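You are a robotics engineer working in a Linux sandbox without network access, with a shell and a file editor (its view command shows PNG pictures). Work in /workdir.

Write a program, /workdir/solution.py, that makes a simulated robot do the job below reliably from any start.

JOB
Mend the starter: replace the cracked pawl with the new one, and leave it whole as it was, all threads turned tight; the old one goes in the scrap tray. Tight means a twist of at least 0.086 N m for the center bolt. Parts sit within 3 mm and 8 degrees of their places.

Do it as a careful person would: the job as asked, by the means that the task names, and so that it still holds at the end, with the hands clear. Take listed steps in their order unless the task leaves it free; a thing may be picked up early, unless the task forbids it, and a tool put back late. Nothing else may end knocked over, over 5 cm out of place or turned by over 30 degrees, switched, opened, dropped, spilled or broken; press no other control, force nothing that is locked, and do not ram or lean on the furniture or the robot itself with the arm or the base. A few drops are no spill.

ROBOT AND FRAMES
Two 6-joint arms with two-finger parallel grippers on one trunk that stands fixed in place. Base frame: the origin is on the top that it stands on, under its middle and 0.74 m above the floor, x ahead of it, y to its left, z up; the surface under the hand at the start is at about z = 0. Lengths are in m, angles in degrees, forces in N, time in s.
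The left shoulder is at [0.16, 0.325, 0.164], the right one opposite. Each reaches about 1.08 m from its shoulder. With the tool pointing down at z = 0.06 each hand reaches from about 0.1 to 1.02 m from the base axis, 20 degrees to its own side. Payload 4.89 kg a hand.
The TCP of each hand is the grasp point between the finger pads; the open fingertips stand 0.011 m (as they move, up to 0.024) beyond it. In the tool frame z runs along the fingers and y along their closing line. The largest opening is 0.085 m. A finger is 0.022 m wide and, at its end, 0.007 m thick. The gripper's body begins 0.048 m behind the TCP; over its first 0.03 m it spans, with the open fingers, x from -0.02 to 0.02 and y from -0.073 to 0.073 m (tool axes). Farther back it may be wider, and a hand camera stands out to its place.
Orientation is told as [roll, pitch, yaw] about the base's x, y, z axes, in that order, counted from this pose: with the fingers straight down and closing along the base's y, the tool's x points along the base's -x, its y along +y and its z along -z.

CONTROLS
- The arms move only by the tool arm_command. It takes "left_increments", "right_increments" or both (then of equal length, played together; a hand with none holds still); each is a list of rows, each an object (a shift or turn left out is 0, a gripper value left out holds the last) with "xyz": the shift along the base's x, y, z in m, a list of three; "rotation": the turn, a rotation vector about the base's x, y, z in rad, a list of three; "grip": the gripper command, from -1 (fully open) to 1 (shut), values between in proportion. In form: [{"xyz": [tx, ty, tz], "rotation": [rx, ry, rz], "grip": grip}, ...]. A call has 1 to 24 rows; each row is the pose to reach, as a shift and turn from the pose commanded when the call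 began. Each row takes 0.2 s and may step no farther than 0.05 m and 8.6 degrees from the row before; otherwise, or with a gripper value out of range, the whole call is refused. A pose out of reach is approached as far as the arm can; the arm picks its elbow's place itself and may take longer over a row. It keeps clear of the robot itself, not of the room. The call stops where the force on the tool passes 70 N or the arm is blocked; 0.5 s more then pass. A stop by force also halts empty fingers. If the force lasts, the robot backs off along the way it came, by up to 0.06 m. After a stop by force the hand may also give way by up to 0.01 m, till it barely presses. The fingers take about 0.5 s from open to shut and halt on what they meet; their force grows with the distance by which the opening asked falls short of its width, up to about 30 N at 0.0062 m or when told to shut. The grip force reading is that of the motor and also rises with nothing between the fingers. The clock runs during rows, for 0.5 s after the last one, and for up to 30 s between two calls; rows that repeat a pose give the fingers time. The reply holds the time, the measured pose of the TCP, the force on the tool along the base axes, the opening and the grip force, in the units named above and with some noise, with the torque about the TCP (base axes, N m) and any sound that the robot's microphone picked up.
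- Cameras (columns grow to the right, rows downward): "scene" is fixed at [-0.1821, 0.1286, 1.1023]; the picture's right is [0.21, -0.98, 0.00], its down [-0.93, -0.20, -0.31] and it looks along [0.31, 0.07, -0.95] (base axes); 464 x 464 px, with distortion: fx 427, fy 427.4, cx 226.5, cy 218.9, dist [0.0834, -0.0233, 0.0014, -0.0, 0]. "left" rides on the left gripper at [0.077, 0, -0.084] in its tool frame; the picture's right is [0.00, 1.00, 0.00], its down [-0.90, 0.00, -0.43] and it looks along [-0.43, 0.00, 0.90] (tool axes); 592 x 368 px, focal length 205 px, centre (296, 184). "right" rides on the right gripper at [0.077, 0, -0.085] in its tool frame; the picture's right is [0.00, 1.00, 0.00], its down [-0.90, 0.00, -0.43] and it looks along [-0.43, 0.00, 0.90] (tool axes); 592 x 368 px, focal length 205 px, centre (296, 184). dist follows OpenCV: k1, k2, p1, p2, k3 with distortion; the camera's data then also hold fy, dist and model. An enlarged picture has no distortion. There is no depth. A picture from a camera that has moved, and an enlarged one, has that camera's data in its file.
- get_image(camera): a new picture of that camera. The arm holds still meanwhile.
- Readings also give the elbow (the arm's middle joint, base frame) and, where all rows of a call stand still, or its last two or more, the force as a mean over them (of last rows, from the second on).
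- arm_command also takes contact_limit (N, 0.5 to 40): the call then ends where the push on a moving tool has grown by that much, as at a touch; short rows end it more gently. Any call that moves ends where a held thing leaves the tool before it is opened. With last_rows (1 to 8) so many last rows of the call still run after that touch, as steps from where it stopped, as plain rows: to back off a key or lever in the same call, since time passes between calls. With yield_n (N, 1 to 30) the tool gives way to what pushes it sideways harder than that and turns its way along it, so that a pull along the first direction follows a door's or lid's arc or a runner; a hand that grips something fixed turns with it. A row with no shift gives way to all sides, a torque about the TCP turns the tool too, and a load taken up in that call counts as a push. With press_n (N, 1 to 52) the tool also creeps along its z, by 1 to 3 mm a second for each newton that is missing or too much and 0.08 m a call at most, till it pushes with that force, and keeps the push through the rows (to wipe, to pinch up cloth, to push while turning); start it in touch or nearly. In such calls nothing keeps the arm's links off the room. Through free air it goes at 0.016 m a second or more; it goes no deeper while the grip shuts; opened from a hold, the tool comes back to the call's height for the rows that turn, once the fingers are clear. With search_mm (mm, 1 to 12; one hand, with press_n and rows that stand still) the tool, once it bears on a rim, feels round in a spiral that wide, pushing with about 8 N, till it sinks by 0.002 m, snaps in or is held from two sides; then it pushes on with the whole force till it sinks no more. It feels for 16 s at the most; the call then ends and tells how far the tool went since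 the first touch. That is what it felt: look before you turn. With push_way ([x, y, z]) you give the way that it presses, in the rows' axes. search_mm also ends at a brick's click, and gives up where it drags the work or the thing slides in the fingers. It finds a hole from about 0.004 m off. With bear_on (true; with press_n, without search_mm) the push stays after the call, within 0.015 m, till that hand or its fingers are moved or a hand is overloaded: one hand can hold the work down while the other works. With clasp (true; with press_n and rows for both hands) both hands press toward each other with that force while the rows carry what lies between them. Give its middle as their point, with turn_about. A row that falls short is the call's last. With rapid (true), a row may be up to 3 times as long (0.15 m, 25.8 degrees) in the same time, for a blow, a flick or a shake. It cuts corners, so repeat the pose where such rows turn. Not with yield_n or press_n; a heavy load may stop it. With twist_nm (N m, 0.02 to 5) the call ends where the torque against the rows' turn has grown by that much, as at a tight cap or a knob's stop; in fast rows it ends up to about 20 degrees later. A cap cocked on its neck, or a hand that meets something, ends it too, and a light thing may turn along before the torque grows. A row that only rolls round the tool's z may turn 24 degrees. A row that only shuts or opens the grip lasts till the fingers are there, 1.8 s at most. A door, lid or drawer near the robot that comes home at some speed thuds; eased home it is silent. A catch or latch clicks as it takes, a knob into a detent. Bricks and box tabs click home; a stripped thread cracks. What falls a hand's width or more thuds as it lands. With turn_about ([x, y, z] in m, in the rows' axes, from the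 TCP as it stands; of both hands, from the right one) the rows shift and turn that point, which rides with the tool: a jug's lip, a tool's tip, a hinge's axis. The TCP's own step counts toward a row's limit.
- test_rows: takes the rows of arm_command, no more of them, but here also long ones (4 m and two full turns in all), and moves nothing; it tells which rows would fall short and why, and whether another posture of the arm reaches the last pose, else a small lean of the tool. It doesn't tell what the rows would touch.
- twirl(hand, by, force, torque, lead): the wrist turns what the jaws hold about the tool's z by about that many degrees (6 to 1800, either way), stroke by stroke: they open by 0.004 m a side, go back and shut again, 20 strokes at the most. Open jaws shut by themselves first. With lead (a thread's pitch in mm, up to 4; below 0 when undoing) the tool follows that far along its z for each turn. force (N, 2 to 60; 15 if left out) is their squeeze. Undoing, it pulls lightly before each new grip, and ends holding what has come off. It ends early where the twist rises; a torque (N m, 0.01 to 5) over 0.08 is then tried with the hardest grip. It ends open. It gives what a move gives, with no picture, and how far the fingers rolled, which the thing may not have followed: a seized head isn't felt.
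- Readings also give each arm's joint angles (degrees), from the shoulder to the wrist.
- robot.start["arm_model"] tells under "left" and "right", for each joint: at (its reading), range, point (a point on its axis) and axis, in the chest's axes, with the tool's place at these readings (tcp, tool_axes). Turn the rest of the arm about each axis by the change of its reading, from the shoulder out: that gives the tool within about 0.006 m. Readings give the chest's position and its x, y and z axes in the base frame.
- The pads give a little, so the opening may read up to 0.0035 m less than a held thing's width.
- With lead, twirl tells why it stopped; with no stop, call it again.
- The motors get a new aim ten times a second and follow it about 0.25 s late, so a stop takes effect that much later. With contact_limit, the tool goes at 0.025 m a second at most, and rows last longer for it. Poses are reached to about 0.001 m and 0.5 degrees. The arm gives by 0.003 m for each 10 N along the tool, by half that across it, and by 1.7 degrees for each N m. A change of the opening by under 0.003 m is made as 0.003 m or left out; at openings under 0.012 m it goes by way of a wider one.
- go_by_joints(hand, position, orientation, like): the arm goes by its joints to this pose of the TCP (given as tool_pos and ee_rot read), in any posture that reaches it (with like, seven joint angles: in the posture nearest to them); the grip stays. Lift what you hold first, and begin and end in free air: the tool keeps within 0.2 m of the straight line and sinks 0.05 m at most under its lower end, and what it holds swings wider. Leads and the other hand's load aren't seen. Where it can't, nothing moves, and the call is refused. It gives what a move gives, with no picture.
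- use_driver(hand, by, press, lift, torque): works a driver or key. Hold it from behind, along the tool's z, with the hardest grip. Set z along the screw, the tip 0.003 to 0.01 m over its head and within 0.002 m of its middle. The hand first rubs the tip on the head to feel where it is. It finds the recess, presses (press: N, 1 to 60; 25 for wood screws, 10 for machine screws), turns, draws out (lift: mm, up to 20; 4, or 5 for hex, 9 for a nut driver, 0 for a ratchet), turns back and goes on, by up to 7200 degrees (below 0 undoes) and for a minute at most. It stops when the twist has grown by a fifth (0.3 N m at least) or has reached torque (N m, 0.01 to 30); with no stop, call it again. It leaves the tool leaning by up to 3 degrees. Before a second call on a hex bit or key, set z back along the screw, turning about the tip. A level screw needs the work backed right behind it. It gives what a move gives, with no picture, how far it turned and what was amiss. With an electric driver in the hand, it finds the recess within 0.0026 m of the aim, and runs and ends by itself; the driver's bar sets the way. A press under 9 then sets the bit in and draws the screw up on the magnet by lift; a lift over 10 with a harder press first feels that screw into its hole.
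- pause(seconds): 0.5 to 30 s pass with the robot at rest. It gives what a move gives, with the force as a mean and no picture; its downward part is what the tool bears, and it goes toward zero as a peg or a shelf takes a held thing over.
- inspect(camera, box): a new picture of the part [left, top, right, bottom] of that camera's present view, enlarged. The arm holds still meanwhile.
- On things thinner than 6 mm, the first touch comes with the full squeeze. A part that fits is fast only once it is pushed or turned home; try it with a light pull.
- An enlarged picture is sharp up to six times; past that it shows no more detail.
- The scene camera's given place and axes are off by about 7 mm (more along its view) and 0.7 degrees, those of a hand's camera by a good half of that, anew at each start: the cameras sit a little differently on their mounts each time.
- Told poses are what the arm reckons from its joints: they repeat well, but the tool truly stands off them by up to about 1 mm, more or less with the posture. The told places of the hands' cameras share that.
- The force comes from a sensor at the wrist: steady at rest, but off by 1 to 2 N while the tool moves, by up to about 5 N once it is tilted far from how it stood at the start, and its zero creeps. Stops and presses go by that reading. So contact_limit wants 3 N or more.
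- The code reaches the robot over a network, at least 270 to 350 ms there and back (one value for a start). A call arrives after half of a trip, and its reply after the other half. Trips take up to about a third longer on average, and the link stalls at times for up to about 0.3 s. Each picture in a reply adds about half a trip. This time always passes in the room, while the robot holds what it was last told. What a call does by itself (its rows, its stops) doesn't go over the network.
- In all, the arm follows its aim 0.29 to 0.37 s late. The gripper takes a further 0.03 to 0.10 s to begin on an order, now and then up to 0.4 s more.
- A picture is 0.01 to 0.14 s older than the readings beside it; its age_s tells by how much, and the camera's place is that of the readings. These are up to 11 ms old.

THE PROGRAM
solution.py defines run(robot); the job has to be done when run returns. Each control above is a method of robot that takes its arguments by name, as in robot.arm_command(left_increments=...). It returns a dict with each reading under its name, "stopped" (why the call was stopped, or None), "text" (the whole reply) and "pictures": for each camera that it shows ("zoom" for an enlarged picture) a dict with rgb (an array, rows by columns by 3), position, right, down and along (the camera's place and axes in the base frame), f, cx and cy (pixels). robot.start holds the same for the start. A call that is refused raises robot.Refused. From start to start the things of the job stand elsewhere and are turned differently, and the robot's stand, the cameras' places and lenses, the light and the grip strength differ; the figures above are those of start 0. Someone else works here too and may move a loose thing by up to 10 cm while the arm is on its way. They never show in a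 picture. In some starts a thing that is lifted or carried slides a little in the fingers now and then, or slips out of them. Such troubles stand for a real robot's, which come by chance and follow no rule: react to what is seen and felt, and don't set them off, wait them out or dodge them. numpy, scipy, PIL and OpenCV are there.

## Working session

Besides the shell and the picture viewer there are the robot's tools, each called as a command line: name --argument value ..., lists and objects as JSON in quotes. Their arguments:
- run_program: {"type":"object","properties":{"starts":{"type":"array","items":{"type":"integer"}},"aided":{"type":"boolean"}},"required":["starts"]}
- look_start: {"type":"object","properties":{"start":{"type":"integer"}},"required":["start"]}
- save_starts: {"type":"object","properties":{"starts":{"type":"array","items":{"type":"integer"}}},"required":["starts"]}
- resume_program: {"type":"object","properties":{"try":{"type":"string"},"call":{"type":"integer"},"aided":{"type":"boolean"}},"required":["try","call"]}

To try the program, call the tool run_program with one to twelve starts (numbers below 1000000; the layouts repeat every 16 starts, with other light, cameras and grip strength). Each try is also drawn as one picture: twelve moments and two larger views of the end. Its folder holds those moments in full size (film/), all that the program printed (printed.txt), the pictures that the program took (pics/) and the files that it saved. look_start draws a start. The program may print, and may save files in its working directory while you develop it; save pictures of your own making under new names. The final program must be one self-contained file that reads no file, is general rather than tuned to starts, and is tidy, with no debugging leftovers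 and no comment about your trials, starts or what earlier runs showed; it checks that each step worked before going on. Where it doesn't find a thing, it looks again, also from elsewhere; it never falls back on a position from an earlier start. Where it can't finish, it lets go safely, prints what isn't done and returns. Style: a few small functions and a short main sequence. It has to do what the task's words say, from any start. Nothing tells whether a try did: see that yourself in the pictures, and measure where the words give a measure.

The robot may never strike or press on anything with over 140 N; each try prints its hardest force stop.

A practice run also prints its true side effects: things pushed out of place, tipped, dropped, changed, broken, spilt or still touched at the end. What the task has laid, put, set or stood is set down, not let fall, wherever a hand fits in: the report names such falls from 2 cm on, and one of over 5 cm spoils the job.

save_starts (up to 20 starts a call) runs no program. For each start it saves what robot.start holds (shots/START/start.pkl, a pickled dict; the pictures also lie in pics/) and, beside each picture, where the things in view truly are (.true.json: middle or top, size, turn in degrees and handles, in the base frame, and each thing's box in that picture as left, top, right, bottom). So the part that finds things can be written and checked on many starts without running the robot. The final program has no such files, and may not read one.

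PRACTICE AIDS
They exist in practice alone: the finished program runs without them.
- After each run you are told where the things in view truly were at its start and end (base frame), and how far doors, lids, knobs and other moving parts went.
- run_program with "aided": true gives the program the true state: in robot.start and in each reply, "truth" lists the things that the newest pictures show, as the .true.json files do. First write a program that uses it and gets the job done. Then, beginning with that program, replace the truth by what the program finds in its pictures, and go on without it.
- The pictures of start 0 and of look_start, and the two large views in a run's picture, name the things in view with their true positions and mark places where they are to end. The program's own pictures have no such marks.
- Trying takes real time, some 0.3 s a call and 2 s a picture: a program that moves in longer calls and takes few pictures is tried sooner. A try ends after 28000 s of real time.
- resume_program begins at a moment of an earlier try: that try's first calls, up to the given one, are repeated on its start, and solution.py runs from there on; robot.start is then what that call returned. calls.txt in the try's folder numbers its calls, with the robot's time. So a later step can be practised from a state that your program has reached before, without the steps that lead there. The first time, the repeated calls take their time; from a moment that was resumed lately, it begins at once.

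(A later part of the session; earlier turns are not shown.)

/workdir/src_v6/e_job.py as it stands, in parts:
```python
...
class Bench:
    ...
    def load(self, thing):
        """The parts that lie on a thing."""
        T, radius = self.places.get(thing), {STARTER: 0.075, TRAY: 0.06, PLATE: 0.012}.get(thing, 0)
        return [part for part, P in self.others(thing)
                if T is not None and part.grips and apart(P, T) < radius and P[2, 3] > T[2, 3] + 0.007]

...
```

run_program --starts '[80,81,82,83,84,85,86,87,88,89,90,91]'

```text
start 80: the program ran to its end; ended at 1053 s after 581 calls; force stops 0; side effects: none; picture: runs/039_start80/film.png
truly, at the start (base frame, m): recoil starter middle [0.184, 0.173, 0.027], turned -90.0 degrees; new pawl middle [0.146, 0.001, 0.006], turned 19.0 degrees; starter pawl middle [0.193, 0.179, 0.032], turned 90.0 degrees; friction plate middle [0.168, 0.173, 0.044], turned -90.0 degrees; spacer washer middle [0.168, 0.173, 0.054], turned -90.0 degrees; center bolt middle [0.168, 0.173, 0.053], turned -90.0 degrees; cracked pawl middle [0.142, 0.167, 0.032], turned -90.0 degrees; recoil starter leaflet middle [0.499, 0.115, 0.133], turned -81.0 degrees; rust loosener spray can middle [0.579, 0.38, 0.661], turned -97.0 degrees
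truly, at the end (base frame, m): recoil starter middle [0.184, 0.173, 0.027], turned -90.0 degrees; new pawl middle [0.146, 0.001, 0.006], turned 19.0 degrees; starter pawl middle [0.193, 0.179, 0.032], turned 90.0 degrees; friction plate middle [0.168, 0.173, 0.044], turned -90.0 degrees; spacer washer middle [0.168, 0.173, 0.054], turned -90.0 degrees; center bolt middle [0.168, 0.173, 0.053], turned -90.0 degrees; cracked pawl middle [0.142, 0.167, 0.032], turned -90.0 degrees; scrap top [0.051, -0.122, 0.004], turned 2.0 degrees
  return _methods._mean(a, axis=axis, dtype=dtype,
  ret = um.true_divide(
While trying to find the starter, the new pawl and the tray: the starter is not to be found.
While trying to find the starter, the new pawl and the tray: the starter is not to be found.
While trying to find the starter, the new pawl and the tray: the starter is not to be found.
While trying to find the starter, the new pawl and the tray: the starter is not to be found.
While trying to find the starter, the new pawl and the tray: the starter is not to be found.
While trying to find the starter, the new pawl and the tray: the starter is not to be found.
Not done: find the starter, the new pawl and the tray; slacken the center bolt; unscrew the center bolt; tell the cracked pawl from the sound one, which is the whiter; set the friction plate aside with its washer and bolt; put the cracked pawl in the scrap tray; set the new pawl on its pin; put the friction plate, washer and bolt back; tighten the center bolt.

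start 81: the program ran to its end; ended at 1060 s after 602 calls; force stops 0; side effects: none; picture: runs/039_start81/film.png
truly, at the start (base frame, m): recoil starter middle [0.16, 0.223, 0.027], turned -66.0 degrees; new pawl middle [-0.001, -0.098, 0.006], turned 67.0 degrees; starter pawl middle [0.166, 0.232, 0.032], turned 114.0 degrees; friction plate middle [0.145, 0.216, 0.044], turned -66.0 degrees; spacer washer middle [0.145, 0.216, 0.054], turned -66.0 degrees; center bolt middle [0.145, 0.216, 0.053], turned -66.0 degrees; cracked pawl middle [0.124, 0.201, 0.032], turned -66.0 degrees; scrap top [0.135, -0.22, 0.004], turned -90.0 degrees; recoil starter leaflet middle [0.451, 0.035, 0.133], turned -83.0 degrees; electrical tape roll middle [0.529, -0.03, 0.57], turned -87.0 degrees; scrap tray middle [0.135, -0.22, 0.015], turned -90.0 degrees
truly, at the end (base frame, m): recoil starter middle [0.158, 0.222, 0.027], turned -66.0 degrees; new pawl middle [-0.001, -0.098, 0.006], turned 67.0 degrees; starter pawl middle [0.164, 0.231, 0.032], turned 114.0 degrees; friction plate middle [0.19, 0.09, 0.006], turned -110.0 degrees; spacer washer middle [0.19, 0.09, 0.015], turned -111.0 degrees; center bolt middle [0.189, 0.09, 0.015], turned 54.0 degrees; cracked pawl middle [0.136, -0.196, 0.01], turned -137.0 degrees; scrap top [0.135, -0.22, 0.004], turned -90.0 degrees
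While trying to set the new pawl on its pin: the new pawl is not where it was.
While trying to set the new pawl on its pin: the new pawl is not where it was.
While trying to set the new pawl on its pin: the new pawl is not where it was.
While trying to set the new pawl on its pin: the new pawl is not where it was.
While trying to set the new pawl on its pin: the new pawl is not where it was.
While trying to set the new pawl on its pin: the new pawl is not where it was.
Not done: set the new pawl on its pin; put the friction plate, washer and bolt back; tighten the center bolt.

start 82: the program ran to its end; ended at 1124 s after 589 calls; force stops 0; side effects: none; picture: runs/039_start82/film.png
truly, at the start (base frame, m): recoil starter middle [0.036, -0.176, 0.027], turned 99.0 degrees; new pawl middle [0.134, 0.11, 0.006], turned -21.0 degrees; starter pawl middle [0.028, -0.183, 0.032], turned -81.0 degrees; friction plate middle [0.052, -0.173, 0.044], turned 99.0 degrees; spacer washer middle [0.052, -0.173, 0.054], turned 99.0 degrees; center bolt middle [0.052, -0.173, 0.053], turned 99.0 degrees; cracked pawl middle [0.077, -0.164, 0.032], turned 99.0 degrees; scrap top [0.015, 0.22, 0.004], turned 90.0 degrees
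truly, at the end (base frame, m): recoil starter middle [0.037, -0.175, 0.027], turned 99.0 degrees; new pawl middle [0.077, -0.163, 0.032], turned 100.0 degrees; starter pawl middle [0.029, -0.182, 0.032], turned -81.0 degrees; friction plate middle [0.053, -0.173, 0.044], turned 32.0 degrees; spacer washer middle [0.053, -0.173, 0.054], turned 31.0 degrees; center bolt middle [0.053, -0.172, 0.053], turned 141.0 degrees; cracked pawl middle [0.015, 0.192, 0.01], turned 161.0 degrees; scrap top [0.015, 0.22, 0.004], turned 90.0 degrees
While trying to set the new pawl on its pin: the new pawl is not where it was.
The starter is mended.

start 83: the program ran to its end; ended at 891 s after 409 calls; force stops 0; side effects: none; picture: runs/039_start83/film.png
truly, at the start (base frame, m): recoil starter middle [0.058, -0.179, 0.027], turned 91.0 degrees; new pawl middle [0.116, -0.036, 0.006], turned 61.0 degrees; starter pawl middle [0.049, -0.185, 0.032], turned -89.0 degrees; friction plate middle [0.074, -0.179, 0.044], turned 91.0 degrees; spacer washer middle [0.074, -0.179, 0.054], turned 91.0 degrees; center bolt middle [0.074, -0.179, 0.053], turned 91.0 degrees; cracked pawl middle [0.1, -0.173, 0.032], turned 91.0 degrees; scrap top [0.015, 0.17, 0.004], turned 90.0 degrees
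truly, at the end (base frame, m): recoil starter middle [0.06, -0.18, 0.027], turned 93.0 degrees; new pawl middle [0.102, -0.171, 0.032], turned 94.0 degrees; starter pawl middle [0.051, -0.185, 0.032], turned -87.0 degrees; friction plate middle [0.076, -0.179, 0.044], turned 19.0 degrees; spacer washer middle [0.077, -0.179, 0.054], turned 22.0 degrees; center bolt middle [0.077, -0.179, 0.053], turned 169.0 degrees; cracked pawl middle [0.013, 0.146, 0.01], turned 41.0 degrees
The starter is mended.

start 84: the program ran to its end; ended at 1018 s after 532 calls; force stops 0; side effects: none; picture: runs/039_start84/film.png
truly, at the start (base frame, m): recoil starter middle [0.174, 0.141, 0.027], turned -108.0 degrees; new pawl middle [0.106, -0.059, 0.006], turned -10.0 degrees; starter pawl middle [0.185, 0.143, 0.032], turned 72.0 degrees; friction plate middle [0.159, 0.146, 0.044], turned -108.0 degrees; scrap top [0.135, -0.22, 0.004], turned -90.0 degrees; recoil starter leaflet middle [0.445, 0.171, 0.133], turned -89.0 degrees; silicone spray can middle [0.529, 0.47, 0.661], turned -86.0 degrees; rust loosener spray can middle [0.529, 0.33, 0.661], turned -97.0 degrees; electrical tape roll middle [0.529, -0.03, 0.57], turned -87.0 degrees; scrap tray middle [0.135, -0.22, 0.015], turned -90.0 degrees
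truly, at the end (base frame, m): recoil starter middle [0.172, 0.14, 0.027], turned -109.0 degrees; new pawl middle [0.131, 0.148, 0.032], turned -109.0 degrees; starter pawl middle [0.183, 0.142, 0.032], turned 71.0 degrees; friction plate middle [0.157, 0.145, 0.044], turned -143.0 degrees; spacer washer middle [0.157, 0.145, 0.054], turned -144.0 degrees; center bolt middle [0.157, 0.145, 0.053], turned -7.0 degrees; cracked pawl middle [0.136, -0.196, 0.01], turned -139.0 degrees; scrap top [0.135, -0.22, 0.004], turned -90.0 degrees
The starter is mended.

start 85: the program ran to its end; ended at 925 s after 710 calls; force stops 0; side effects: none; picture: runs/039_start85/film.png
truly, at the start (base frame, m): recoil starter middle [0.068, 0.161, 0.027], turned -104.0 degrees; new pawl middle [0.02, -0.143, 0.006], turned 173.0 degrees; starter pawl middle [0.078, 0.164, 0.032], turned 76.0 degrees; friction plate middle [0.052, 0.165, 0.044], turned -104.0 degrees; spacer washer middle [0.052, 0.165, 0.054], turned -104.0 degrees; center bolt middle [0.052, 0.165, 0.053], turned -104.0 degrees; cracked pawl middle [0.025, 0.165, 0.032], turned -104.0 degrees; scrap top [0.135, -0.22, 0.004], turned -90.0 degrees; recoil starter leaflet middle [0.395, 0.01, 0.133], turned -107.0 degrees; scrap tray middle [0.135, -0.22, 0.015], turned -90.0 degrees
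truly, at the end (base frame, m): recoil starter middle [0.066, 0.16, 0.027], turned -102.0 degrees; starter pawl middle [0.076, 0.164, 0.032], turned 78.0 degrees; spacer washer middle [0.115, 0.152, 0.034], turned -95.0 degrees; center bolt middle [0.13, 0.188, 0.01], turned 73.0 degrees; cracked pawl middle [0.024, 0.164, 0.032], turned -102.0 degrees; scrap top [0.135, -0.22, 0.004], turned -90.0 degrees; scrap tray middle [0.135, -0.22, 0.015], turned -90.0 degrees
While trying to set the friction plate aside with its washer and bolt: a part slipped out of the fingers.
While trying to set the friction plate aside with its washer and bolt: there is no way for the arm.
While trying to set the friction plate aside with its washer and bolt: there is no way for the arm.
While trying to set the friction plate aside with its washer and bolt: there is no way for the arm.
While trying to set the friction plate aside with its washer and bolt: there is no way for the arm.
While trying to set the friction plate aside with its washer and bolt: there is no way for the arm.
Not done: set the friction plate aside with its washer and bolt; put the cracked pawl in the scrap tray; set the new pawl on its pin; put the friction plate, washer and bolt back; tighten the center bolt.

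start 86: the program ran to its end; ended at 891 s after 393 calls; force stops 0; side effects: none; picture: runs/039_start86/film.png
truly, at the start (base frame, m): recoil starter middle [0.13, -0.175, 0.027], turned 102.0 degrees; new pawl middle [0.09, -0.043, 0.006], turned -98.0 degrees; starter pawl middle [0.122, -0.183, 0.032], turned -78.0 degrees; friction plate middle [0.146, -0.172, 0.044], turned 102.0 degrees; spacer washer middle [0.146, -0.172, 0.054], turned 102.0 degrees; center bolt middle [0.146, -0.172, 0.053], turned 102.0 degrees; cracked pawl middle [0.171, -0.161, 0.032], turned 102.0 degrees; scrap top [0.015, 0.17, 0.004], turned 90.0 degrees
truly, at the end (base frame, m): recoil starter middle [0.13, -0.174, 0.027], turned 101.0 degrees; new pawl middle [0.17, -0.16, 0.032], turned 102.0 degrees; starter pawl middle [0.123, -0.181, 0.032], turned -78.0 degrees; friction plate middle [0.146, -0.17, 0.044], turned 39.0 degrees; spacer washer middle [0.146, -0.17, 0.054], turned 38.0 degrees; center bolt middle [0.146, -0.17, 0.053], turned -174.0 degrees; cracked pawl middle [0.013, 0.147, 0.01], turned 43.0 degrees; scrap top [0.015, 0.17, 0.004], turned 90.0 degrees
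The starter is mended.

start 87: the program ran to its end; ended at 910 s after 394 calls; force stops 0; side effects: none; picture: runs/039_start87/film.png
truly, at the start (base frame, m): recoil starter middle [0.043, -0.195, 0.027], turned 137.0 degrees; new pawl middle [0.242, -0.12, 0.006], turned -92.0 degrees; starter pawl middle [0.041, -0.206, 0.032], turned -43.0 degrees; friction plate middle [0.054, -0.183, 0.044], turned 137.0 degrees; spacer washer middle [0.054, -0.183, 0.054], turned 137.0 degrees; center bolt middle [0.054, -0.183, 0.053], turned 137.0 degrees; cracked pawl middle [0.068, -0.16, 0.032], turned 137.0 degrees; scrap top [0.015, 0.17, 0.004], turned 90.0 degrees
truly, at the end (base frame, m): recoil starter middle [0.045, -0.194, 0.027], turned 138.0 degrees; new pawl middle [0.069, -0.159, 0.032], turned 138.0 degrees; starter pawl middle [0.043, -0.204, 0.032], turned -42.0 degrees; friction plate middle [0.056, -0.182, 0.044], turned 166.0 degrees; spacer washer middle [0.056, -0.182, 0.054], turned 165.0 degrees; center bolt middle [0.056, -0.182, 0.053], turned -61.0 degrees; cracked pawl middle [0.013, 0.147, 0.01], turned 41.0 degrees; scrap top [0.015, 0.17, 0.004], turned 90.0 degrees
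The starter is mended.

start 88: the program ran to its end; ended at 876 s after 403 calls; force stops 0; side effects: none; picture: runs/039_start88/film.png
truly, at the start (base frame, m): recoil starter middle [0.173, 0.022, 0.027], turned -84.0 degrees; new pawl middle [0.136, -0.173, 0.006], turned -123.0 degrees; starter pawl middle [0.182, 0.029, 0.032], turned 96.0 degrees; friction plate middle [0.157, 0.021, 0.044], turned -84.0 degrees; spacer washer middle [0.157, 0.021, 0.054], turned -84.0 degrees; center bolt middle [0.157, 0.021, 0.053], turned -84.0 degrees; cracked pawl middle [0.132, 0.013, 0.032], turned -84.0 degrees; scrap top [0.009, -0.192, 0.004], turned -89.0 degrees; recoil starter leaflet middle [0.432, 0.106, 0.133], turned -88.0 degrees
truly, at the end (base frame, m): recoil starter middle [0.174, 0.023, 0.027], turned -84.0 degrees; new pawl middle [0.132, 0.013, 0.032], turned -84.0 degrees; starter pawl middle [0.182, 0.03, 0.032], turned 96.0 degrees; friction plate middle [0.157, 0.022, 0.044], turned -129.0 degrees; spacer washer middle [0.157, 0.022, 0.054], turned -131.0 degrees; center bolt middle [0.157, 0.022, 0.053], turned 14.0 degrees; cracked pawl middle [0.01, -0.169, 0.01], turned -137.0 degrees; scrap top [0.009, -0.192, 0.004], turned -89.0 degrees
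The starter is mended.

start 89: the program ran to its end; ended at 1188 s after 582 calls; force stops 0; side effects: none; picture: runs/039_start89/film.png
truly, at the start (base frame, m): recoil starter middle [0.044, -0.17, 0.027], turned 109.0 degrees; new pawl middle [0.111, -0.017, 0.006], turned 89.0 degrees; starter pawl middle [0.037, -0.179, 0.032], turned -71.0 degrees; friction plate middle [0.059, -0.165, 0.044], turned 109.0 degrees; spacer washer middle [0.059, -0.165, 0.054], turned 109.0 degrees; center bolt middle [0.059, -0.165, 0.053], turned 109.0 degrees; cracked pawl middle [0.082, -0.151, 0.032], turned 109.0 degrees; scrap top [0.015, 0.17, 0.004], turned 90.0 degrees
truly, at the end (base frame, m): recoil starter middle [0.045, -0.172, 0.027], turned 110.0 degrees; new pawl middle [0.082, -0.152, 0.032], turned 110.0 degrees; starter pawl middle [0.038, -0.18, 0.032], turned -69.0 degrees; friction plate middle [0.06, -0.167, 0.044], turned 139.0 degrees; spacer washer middle [0.06, -0.167, 0.054], turned 136.0 degrees; center bolt middle [0.06, -0.166, 0.053], turned -77.0 degrees; cracked pawl middle [0.015, 0.143, 0.01], turned 162.0 degrees; scrap top [0.015, 0.17, 0.004], turned 90.0 degrees
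While trying to set the new pawl on its pin: the new pawl is not where it was.
The starter is mended.

start 90: the program ran to its end; ended at 1449 s after 747 calls; force stops 0; side effects: none; picture: runs/039_start90/film.png
truly, at the start (base frame, m): recoil starter middle [0.043, 0.2, 0.027], turned -88.0 degrees; new pawl middle [-0.122, 0.089, 0.006], turned 129.0 degrees; friction plate middle [0.026, 0.2, 0.044], turned -88.0 degrees; spacer washer middle [0.026, 0.2, 0.054], turned -88.0 degrees; center bolt middle [0.026, 0.2, 0.053], turned -88.0 degrees; cracked pawl middle [0.001, 0.193, 0.032], turned -88.0 degrees; recoil starter leaflet middle [0.319, 0.152, 0.133], turned -108.0 degrees; scrap tray middle [0.035, -0.17, 0.015], turned -90.0 degrees; rust loosener spray can middle [0.429, 0.38, 0.661], turned -97.0 degrees
truly, at the end (base frame, m): recoil starter middle [0.041, 0.203, 0.027], turned -90.0 degrees; new pawl middle [-0.001, 0.197, 0.032], turned -89.0 degrees; starter pawl middle [0.05, 0.209, 0.032], turned 91.0 degrees; friction plate middle [0.025, 0.203, 0.044], turned -178.0 degrees; spacer washer middle [0.025, 0.202, 0.054], turned -145.0 degrees; center bolt middle [0.025, 0.203, 0.053], turned -108.0 degrees; cracked pawl middle [0.035, -0.143, 0.01], turned -19.0 degrees
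While trying to put the friction plate, washer and bolt back: a part slipped out of the fingers.
While trying to tighten the center bolt: the arm was held up.
The starter is mended.

start 91: the program ran to its end; ended at 1248 s after 706 calls; force stops 0; side effects: none; picture: runs/039_start91/film.png
truly, at the start (base frame, m): recoil starter middle [0.011, -0.174, 0.027], turned 95.0 degrees; new pawl middle [0.204, 0.099, 0.006], turned -71.0 degrees; starter pawl middle [0.002, -0.18, 0.032], turned -85.0 degrees; friction plate middle [0.027, -0.172, 0.044], turned 95.0 degrees; spacer washer middle [0.027, -0.172, 0.054], turned 95.0 degrees; center bolt middle [0.027, -0.172, 0.053], turned 95.0 degrees; cracked pawl middle [0.052, -0.164, 0.032], turned 95.0 degrees; scrap top [0.015, 0.17, 0.004], turned 90.0 degrees
truly, at the end (base frame, m): recoil starter middle [0.027, -0.157, 0.027], turned 4.0 degrees; new pawl middle [0.204, 0.099, 0.006], turned -71.0 degrees; starter pawl middle [0.021, -0.148, 0.032], turned -176.0 degrees; friction plate middle [0.175, -0.075, 0.006], turned 49.0 degrees; spacer washer middle [0.175, -0.075, 0.015], turned 49.0 degrees; center bolt middle [0.176, -0.074, 0.015], turned 173.0 degrees; cracked pawl middle [0.036, -0.198, 0.032], turned 4.0 degrees; scrap top [0.015, 0.17, 0.004], turned 90.0 degrees
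While trying to set the friction plate aside with its washer and bolt: the friction plate does not come up.
While trying to put the cracked pawl in the scrap tray: the sound pawl is not where it was.
While trying to put the cracked pawl in the scrap tray: the sound pawl is not where it was.
While trying to put the cracked pawl in the scrap tray: the sound pawl is not where it was.
While trying to put the cracked pawl in the scrap tray: the sound pawl is not where it was.
While trying to put the cracked pawl in the scrap tray: the sound pawl is not where it was.
While trying to put the cracked pawl in the scrap tray: the sound pawl is not where it was.
Not done: put the cracked pawl in the scrap tray; set the new pawl on its pin; put the friction plate, washer and bolt back; tighten the center bolt.
```

```bash
cd /workdir; python - <<'E'
import cv2,numpy as np,glob,os
def pics(r):
    ts=[float(l.split()[1]) for l in open(f'runs/{r}/calls.txt') if 'inspect' in l]
    fs=sorted(glob.glob(f'runs/{r}/pics/*_zoom.png'),key=lambda f:int(os.path.basename(f).split('_')[0]))
    return list(zip(ts,fs))
def mont(items,cols,name):
    ims=[]
    for t,f in items:
        im=cv2.resize(cv2.imread(f),(480,298)); cv2.putText(im,'%.0f %s'%(t,os.path.basename(f)[:4]),(5,20),0,0.7,(0,255,0),2); ims.append(im)
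    while len(ims)%cols: ims.append(0*ims[0])
    cv2.imwrite(name,np.vstack([np.hstack(ims[i:i+cols]) for i in range(0,len(ims),cols)]))
a=pics('039_start80'); b=pics('039_start81'); print(len(a),len(b))
mont(a[:8]+b[-8:],4,'m.png')
c=pics('039_start85'); d=pics('039_start91'); print([round(t) for t,_ in c]); print([round(t) for t,_ in d])
E
```

```text
98 67
[18, 28, 34, 48, 55, 69, 77, 103, 197, 288, 334, 337, 344, 348, 358, 388, 398, 411, 418, 428, 438, 447, 459, 468, 477, 492, 501, 510, 532, 541, 566, 579, 629, 638, 671, 681, 690, 731, 733, 735, 743, 753, 763, 780, 789, 798, 820, 832]
[18, 28, 35, 48, 55, 69, 78, 107, 200, 294, 339, 343, 349, 353, 363, 390, 439, 449, 462, 469, 479, 483, 494, 517, 519, 530, 540, 554, 557, 564, 575, 586, 616, 645, 661, 671, 684, 691, 699, 709, 722, 726, 754, 769, 780, 792, 799, 808, 818, 831, 835, 865, 880, 891, 903, 910, 919, 929, 942, 946, 973, 989, 999, 1012, 1019, 1028, 1038, 1042, 1069, 1085, 1095, 1108, 1115, 1124, 1134, 1147, 1151, 1191, 1208, 1219, 1231, 1238]
```

View /workdir/m.png

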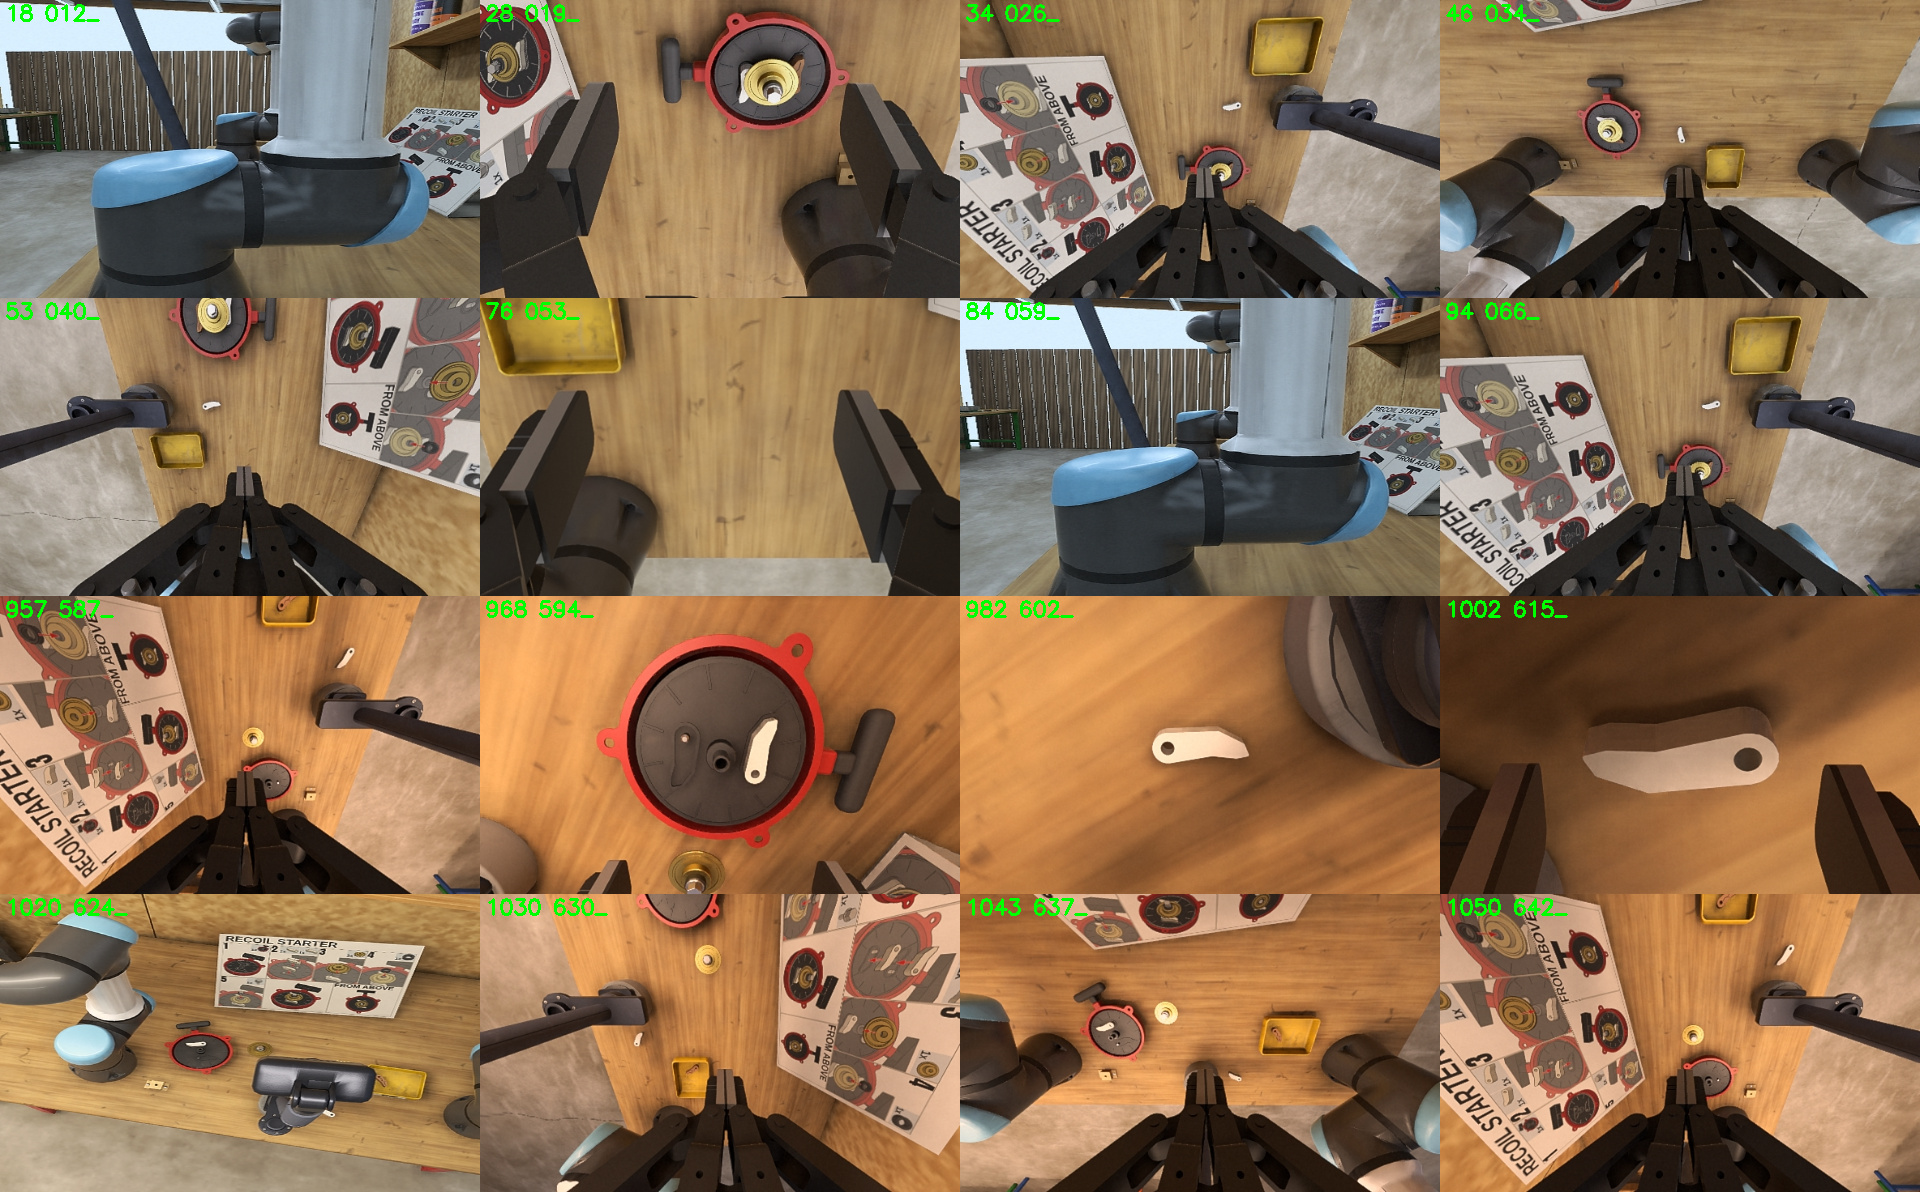

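View /workdir/runs/039_start85/film.png

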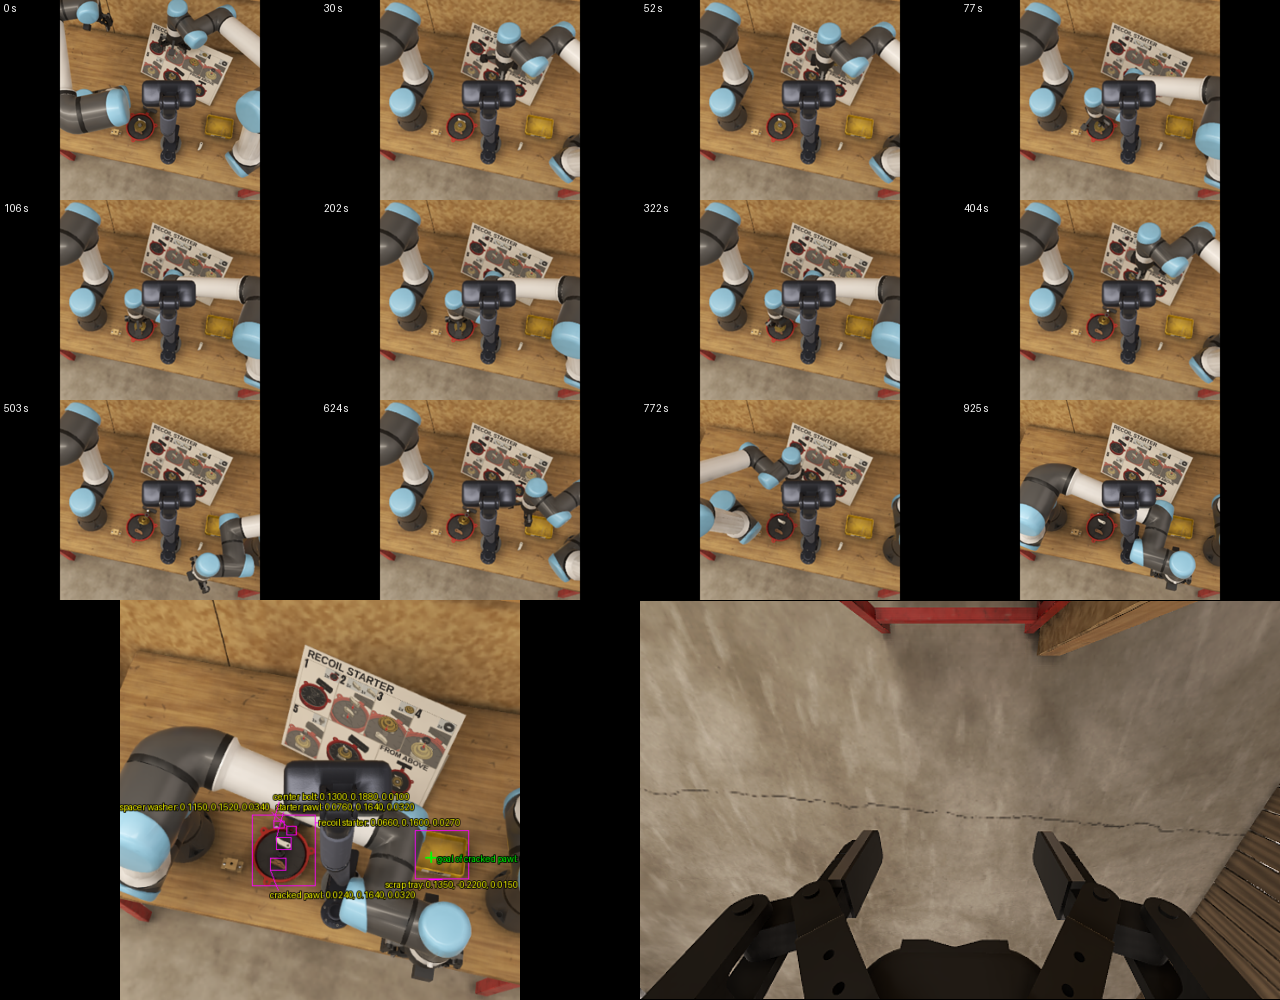

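```bash
cd /workdir; cat > mm.py <<'E'
import cv2,numpy as np,glob,os,json
def pics(r):
    ts=[float(l.split()[1]) for l in open(f'runs/{r}/calls.txt') if 'inspect' in l]
    fs=sorted(glob.glob(f'runs/{r}/pics/*_zoom.png'),key=lambda f:int(os.path.basename(f).split('_')[0]))
    return list(zip(ts,fs))
def mont(items,cols,name,W=384):
    ims=[]
    for t,f in items:
        im=cv2.resize(cv2.imread(f),(W,W*368//592),interpolation=cv2.INTER_AREA); p=json.load(open(f[:-3]+'json')).get('position',[0,0])
        cv2.putText(im,'%.0f %s %.2f %.2f'%(t,os.path.basename(f)[:3],p[0],p[1]),(5,20),0,0.6,(0,255,0),2); ims.append(im)
    while len(ims)%cols: ims.append(0*ims[0])
    cv2.imwrite(name,np.vstack([np.hstack(ims[i:i+cols]) for i in range(0,len(ims),cols)]))
E
python - <<'E'
from mm import *
mont([x for x in pics('039_start85') if x[0]>350],5,'m.png'); mont([x for x in pics('039_start91') if 335<x[0]<730],5,'m2.png')
E
cat runs/039_start80/pics/012_zoom.json | tr -d ' \n' | cut -c1-600
```

```text
{"position":[0.1429,-0.7444,0.3177],"right":[0.9972,0.0748,0.0],"down":[0.0129,-0.1717,-0.9851],"along":[-0.0737,0.9823,-0.1722],"f":393.0,"cx":226.6,"cy":219.9,"age_s":0.108}
```

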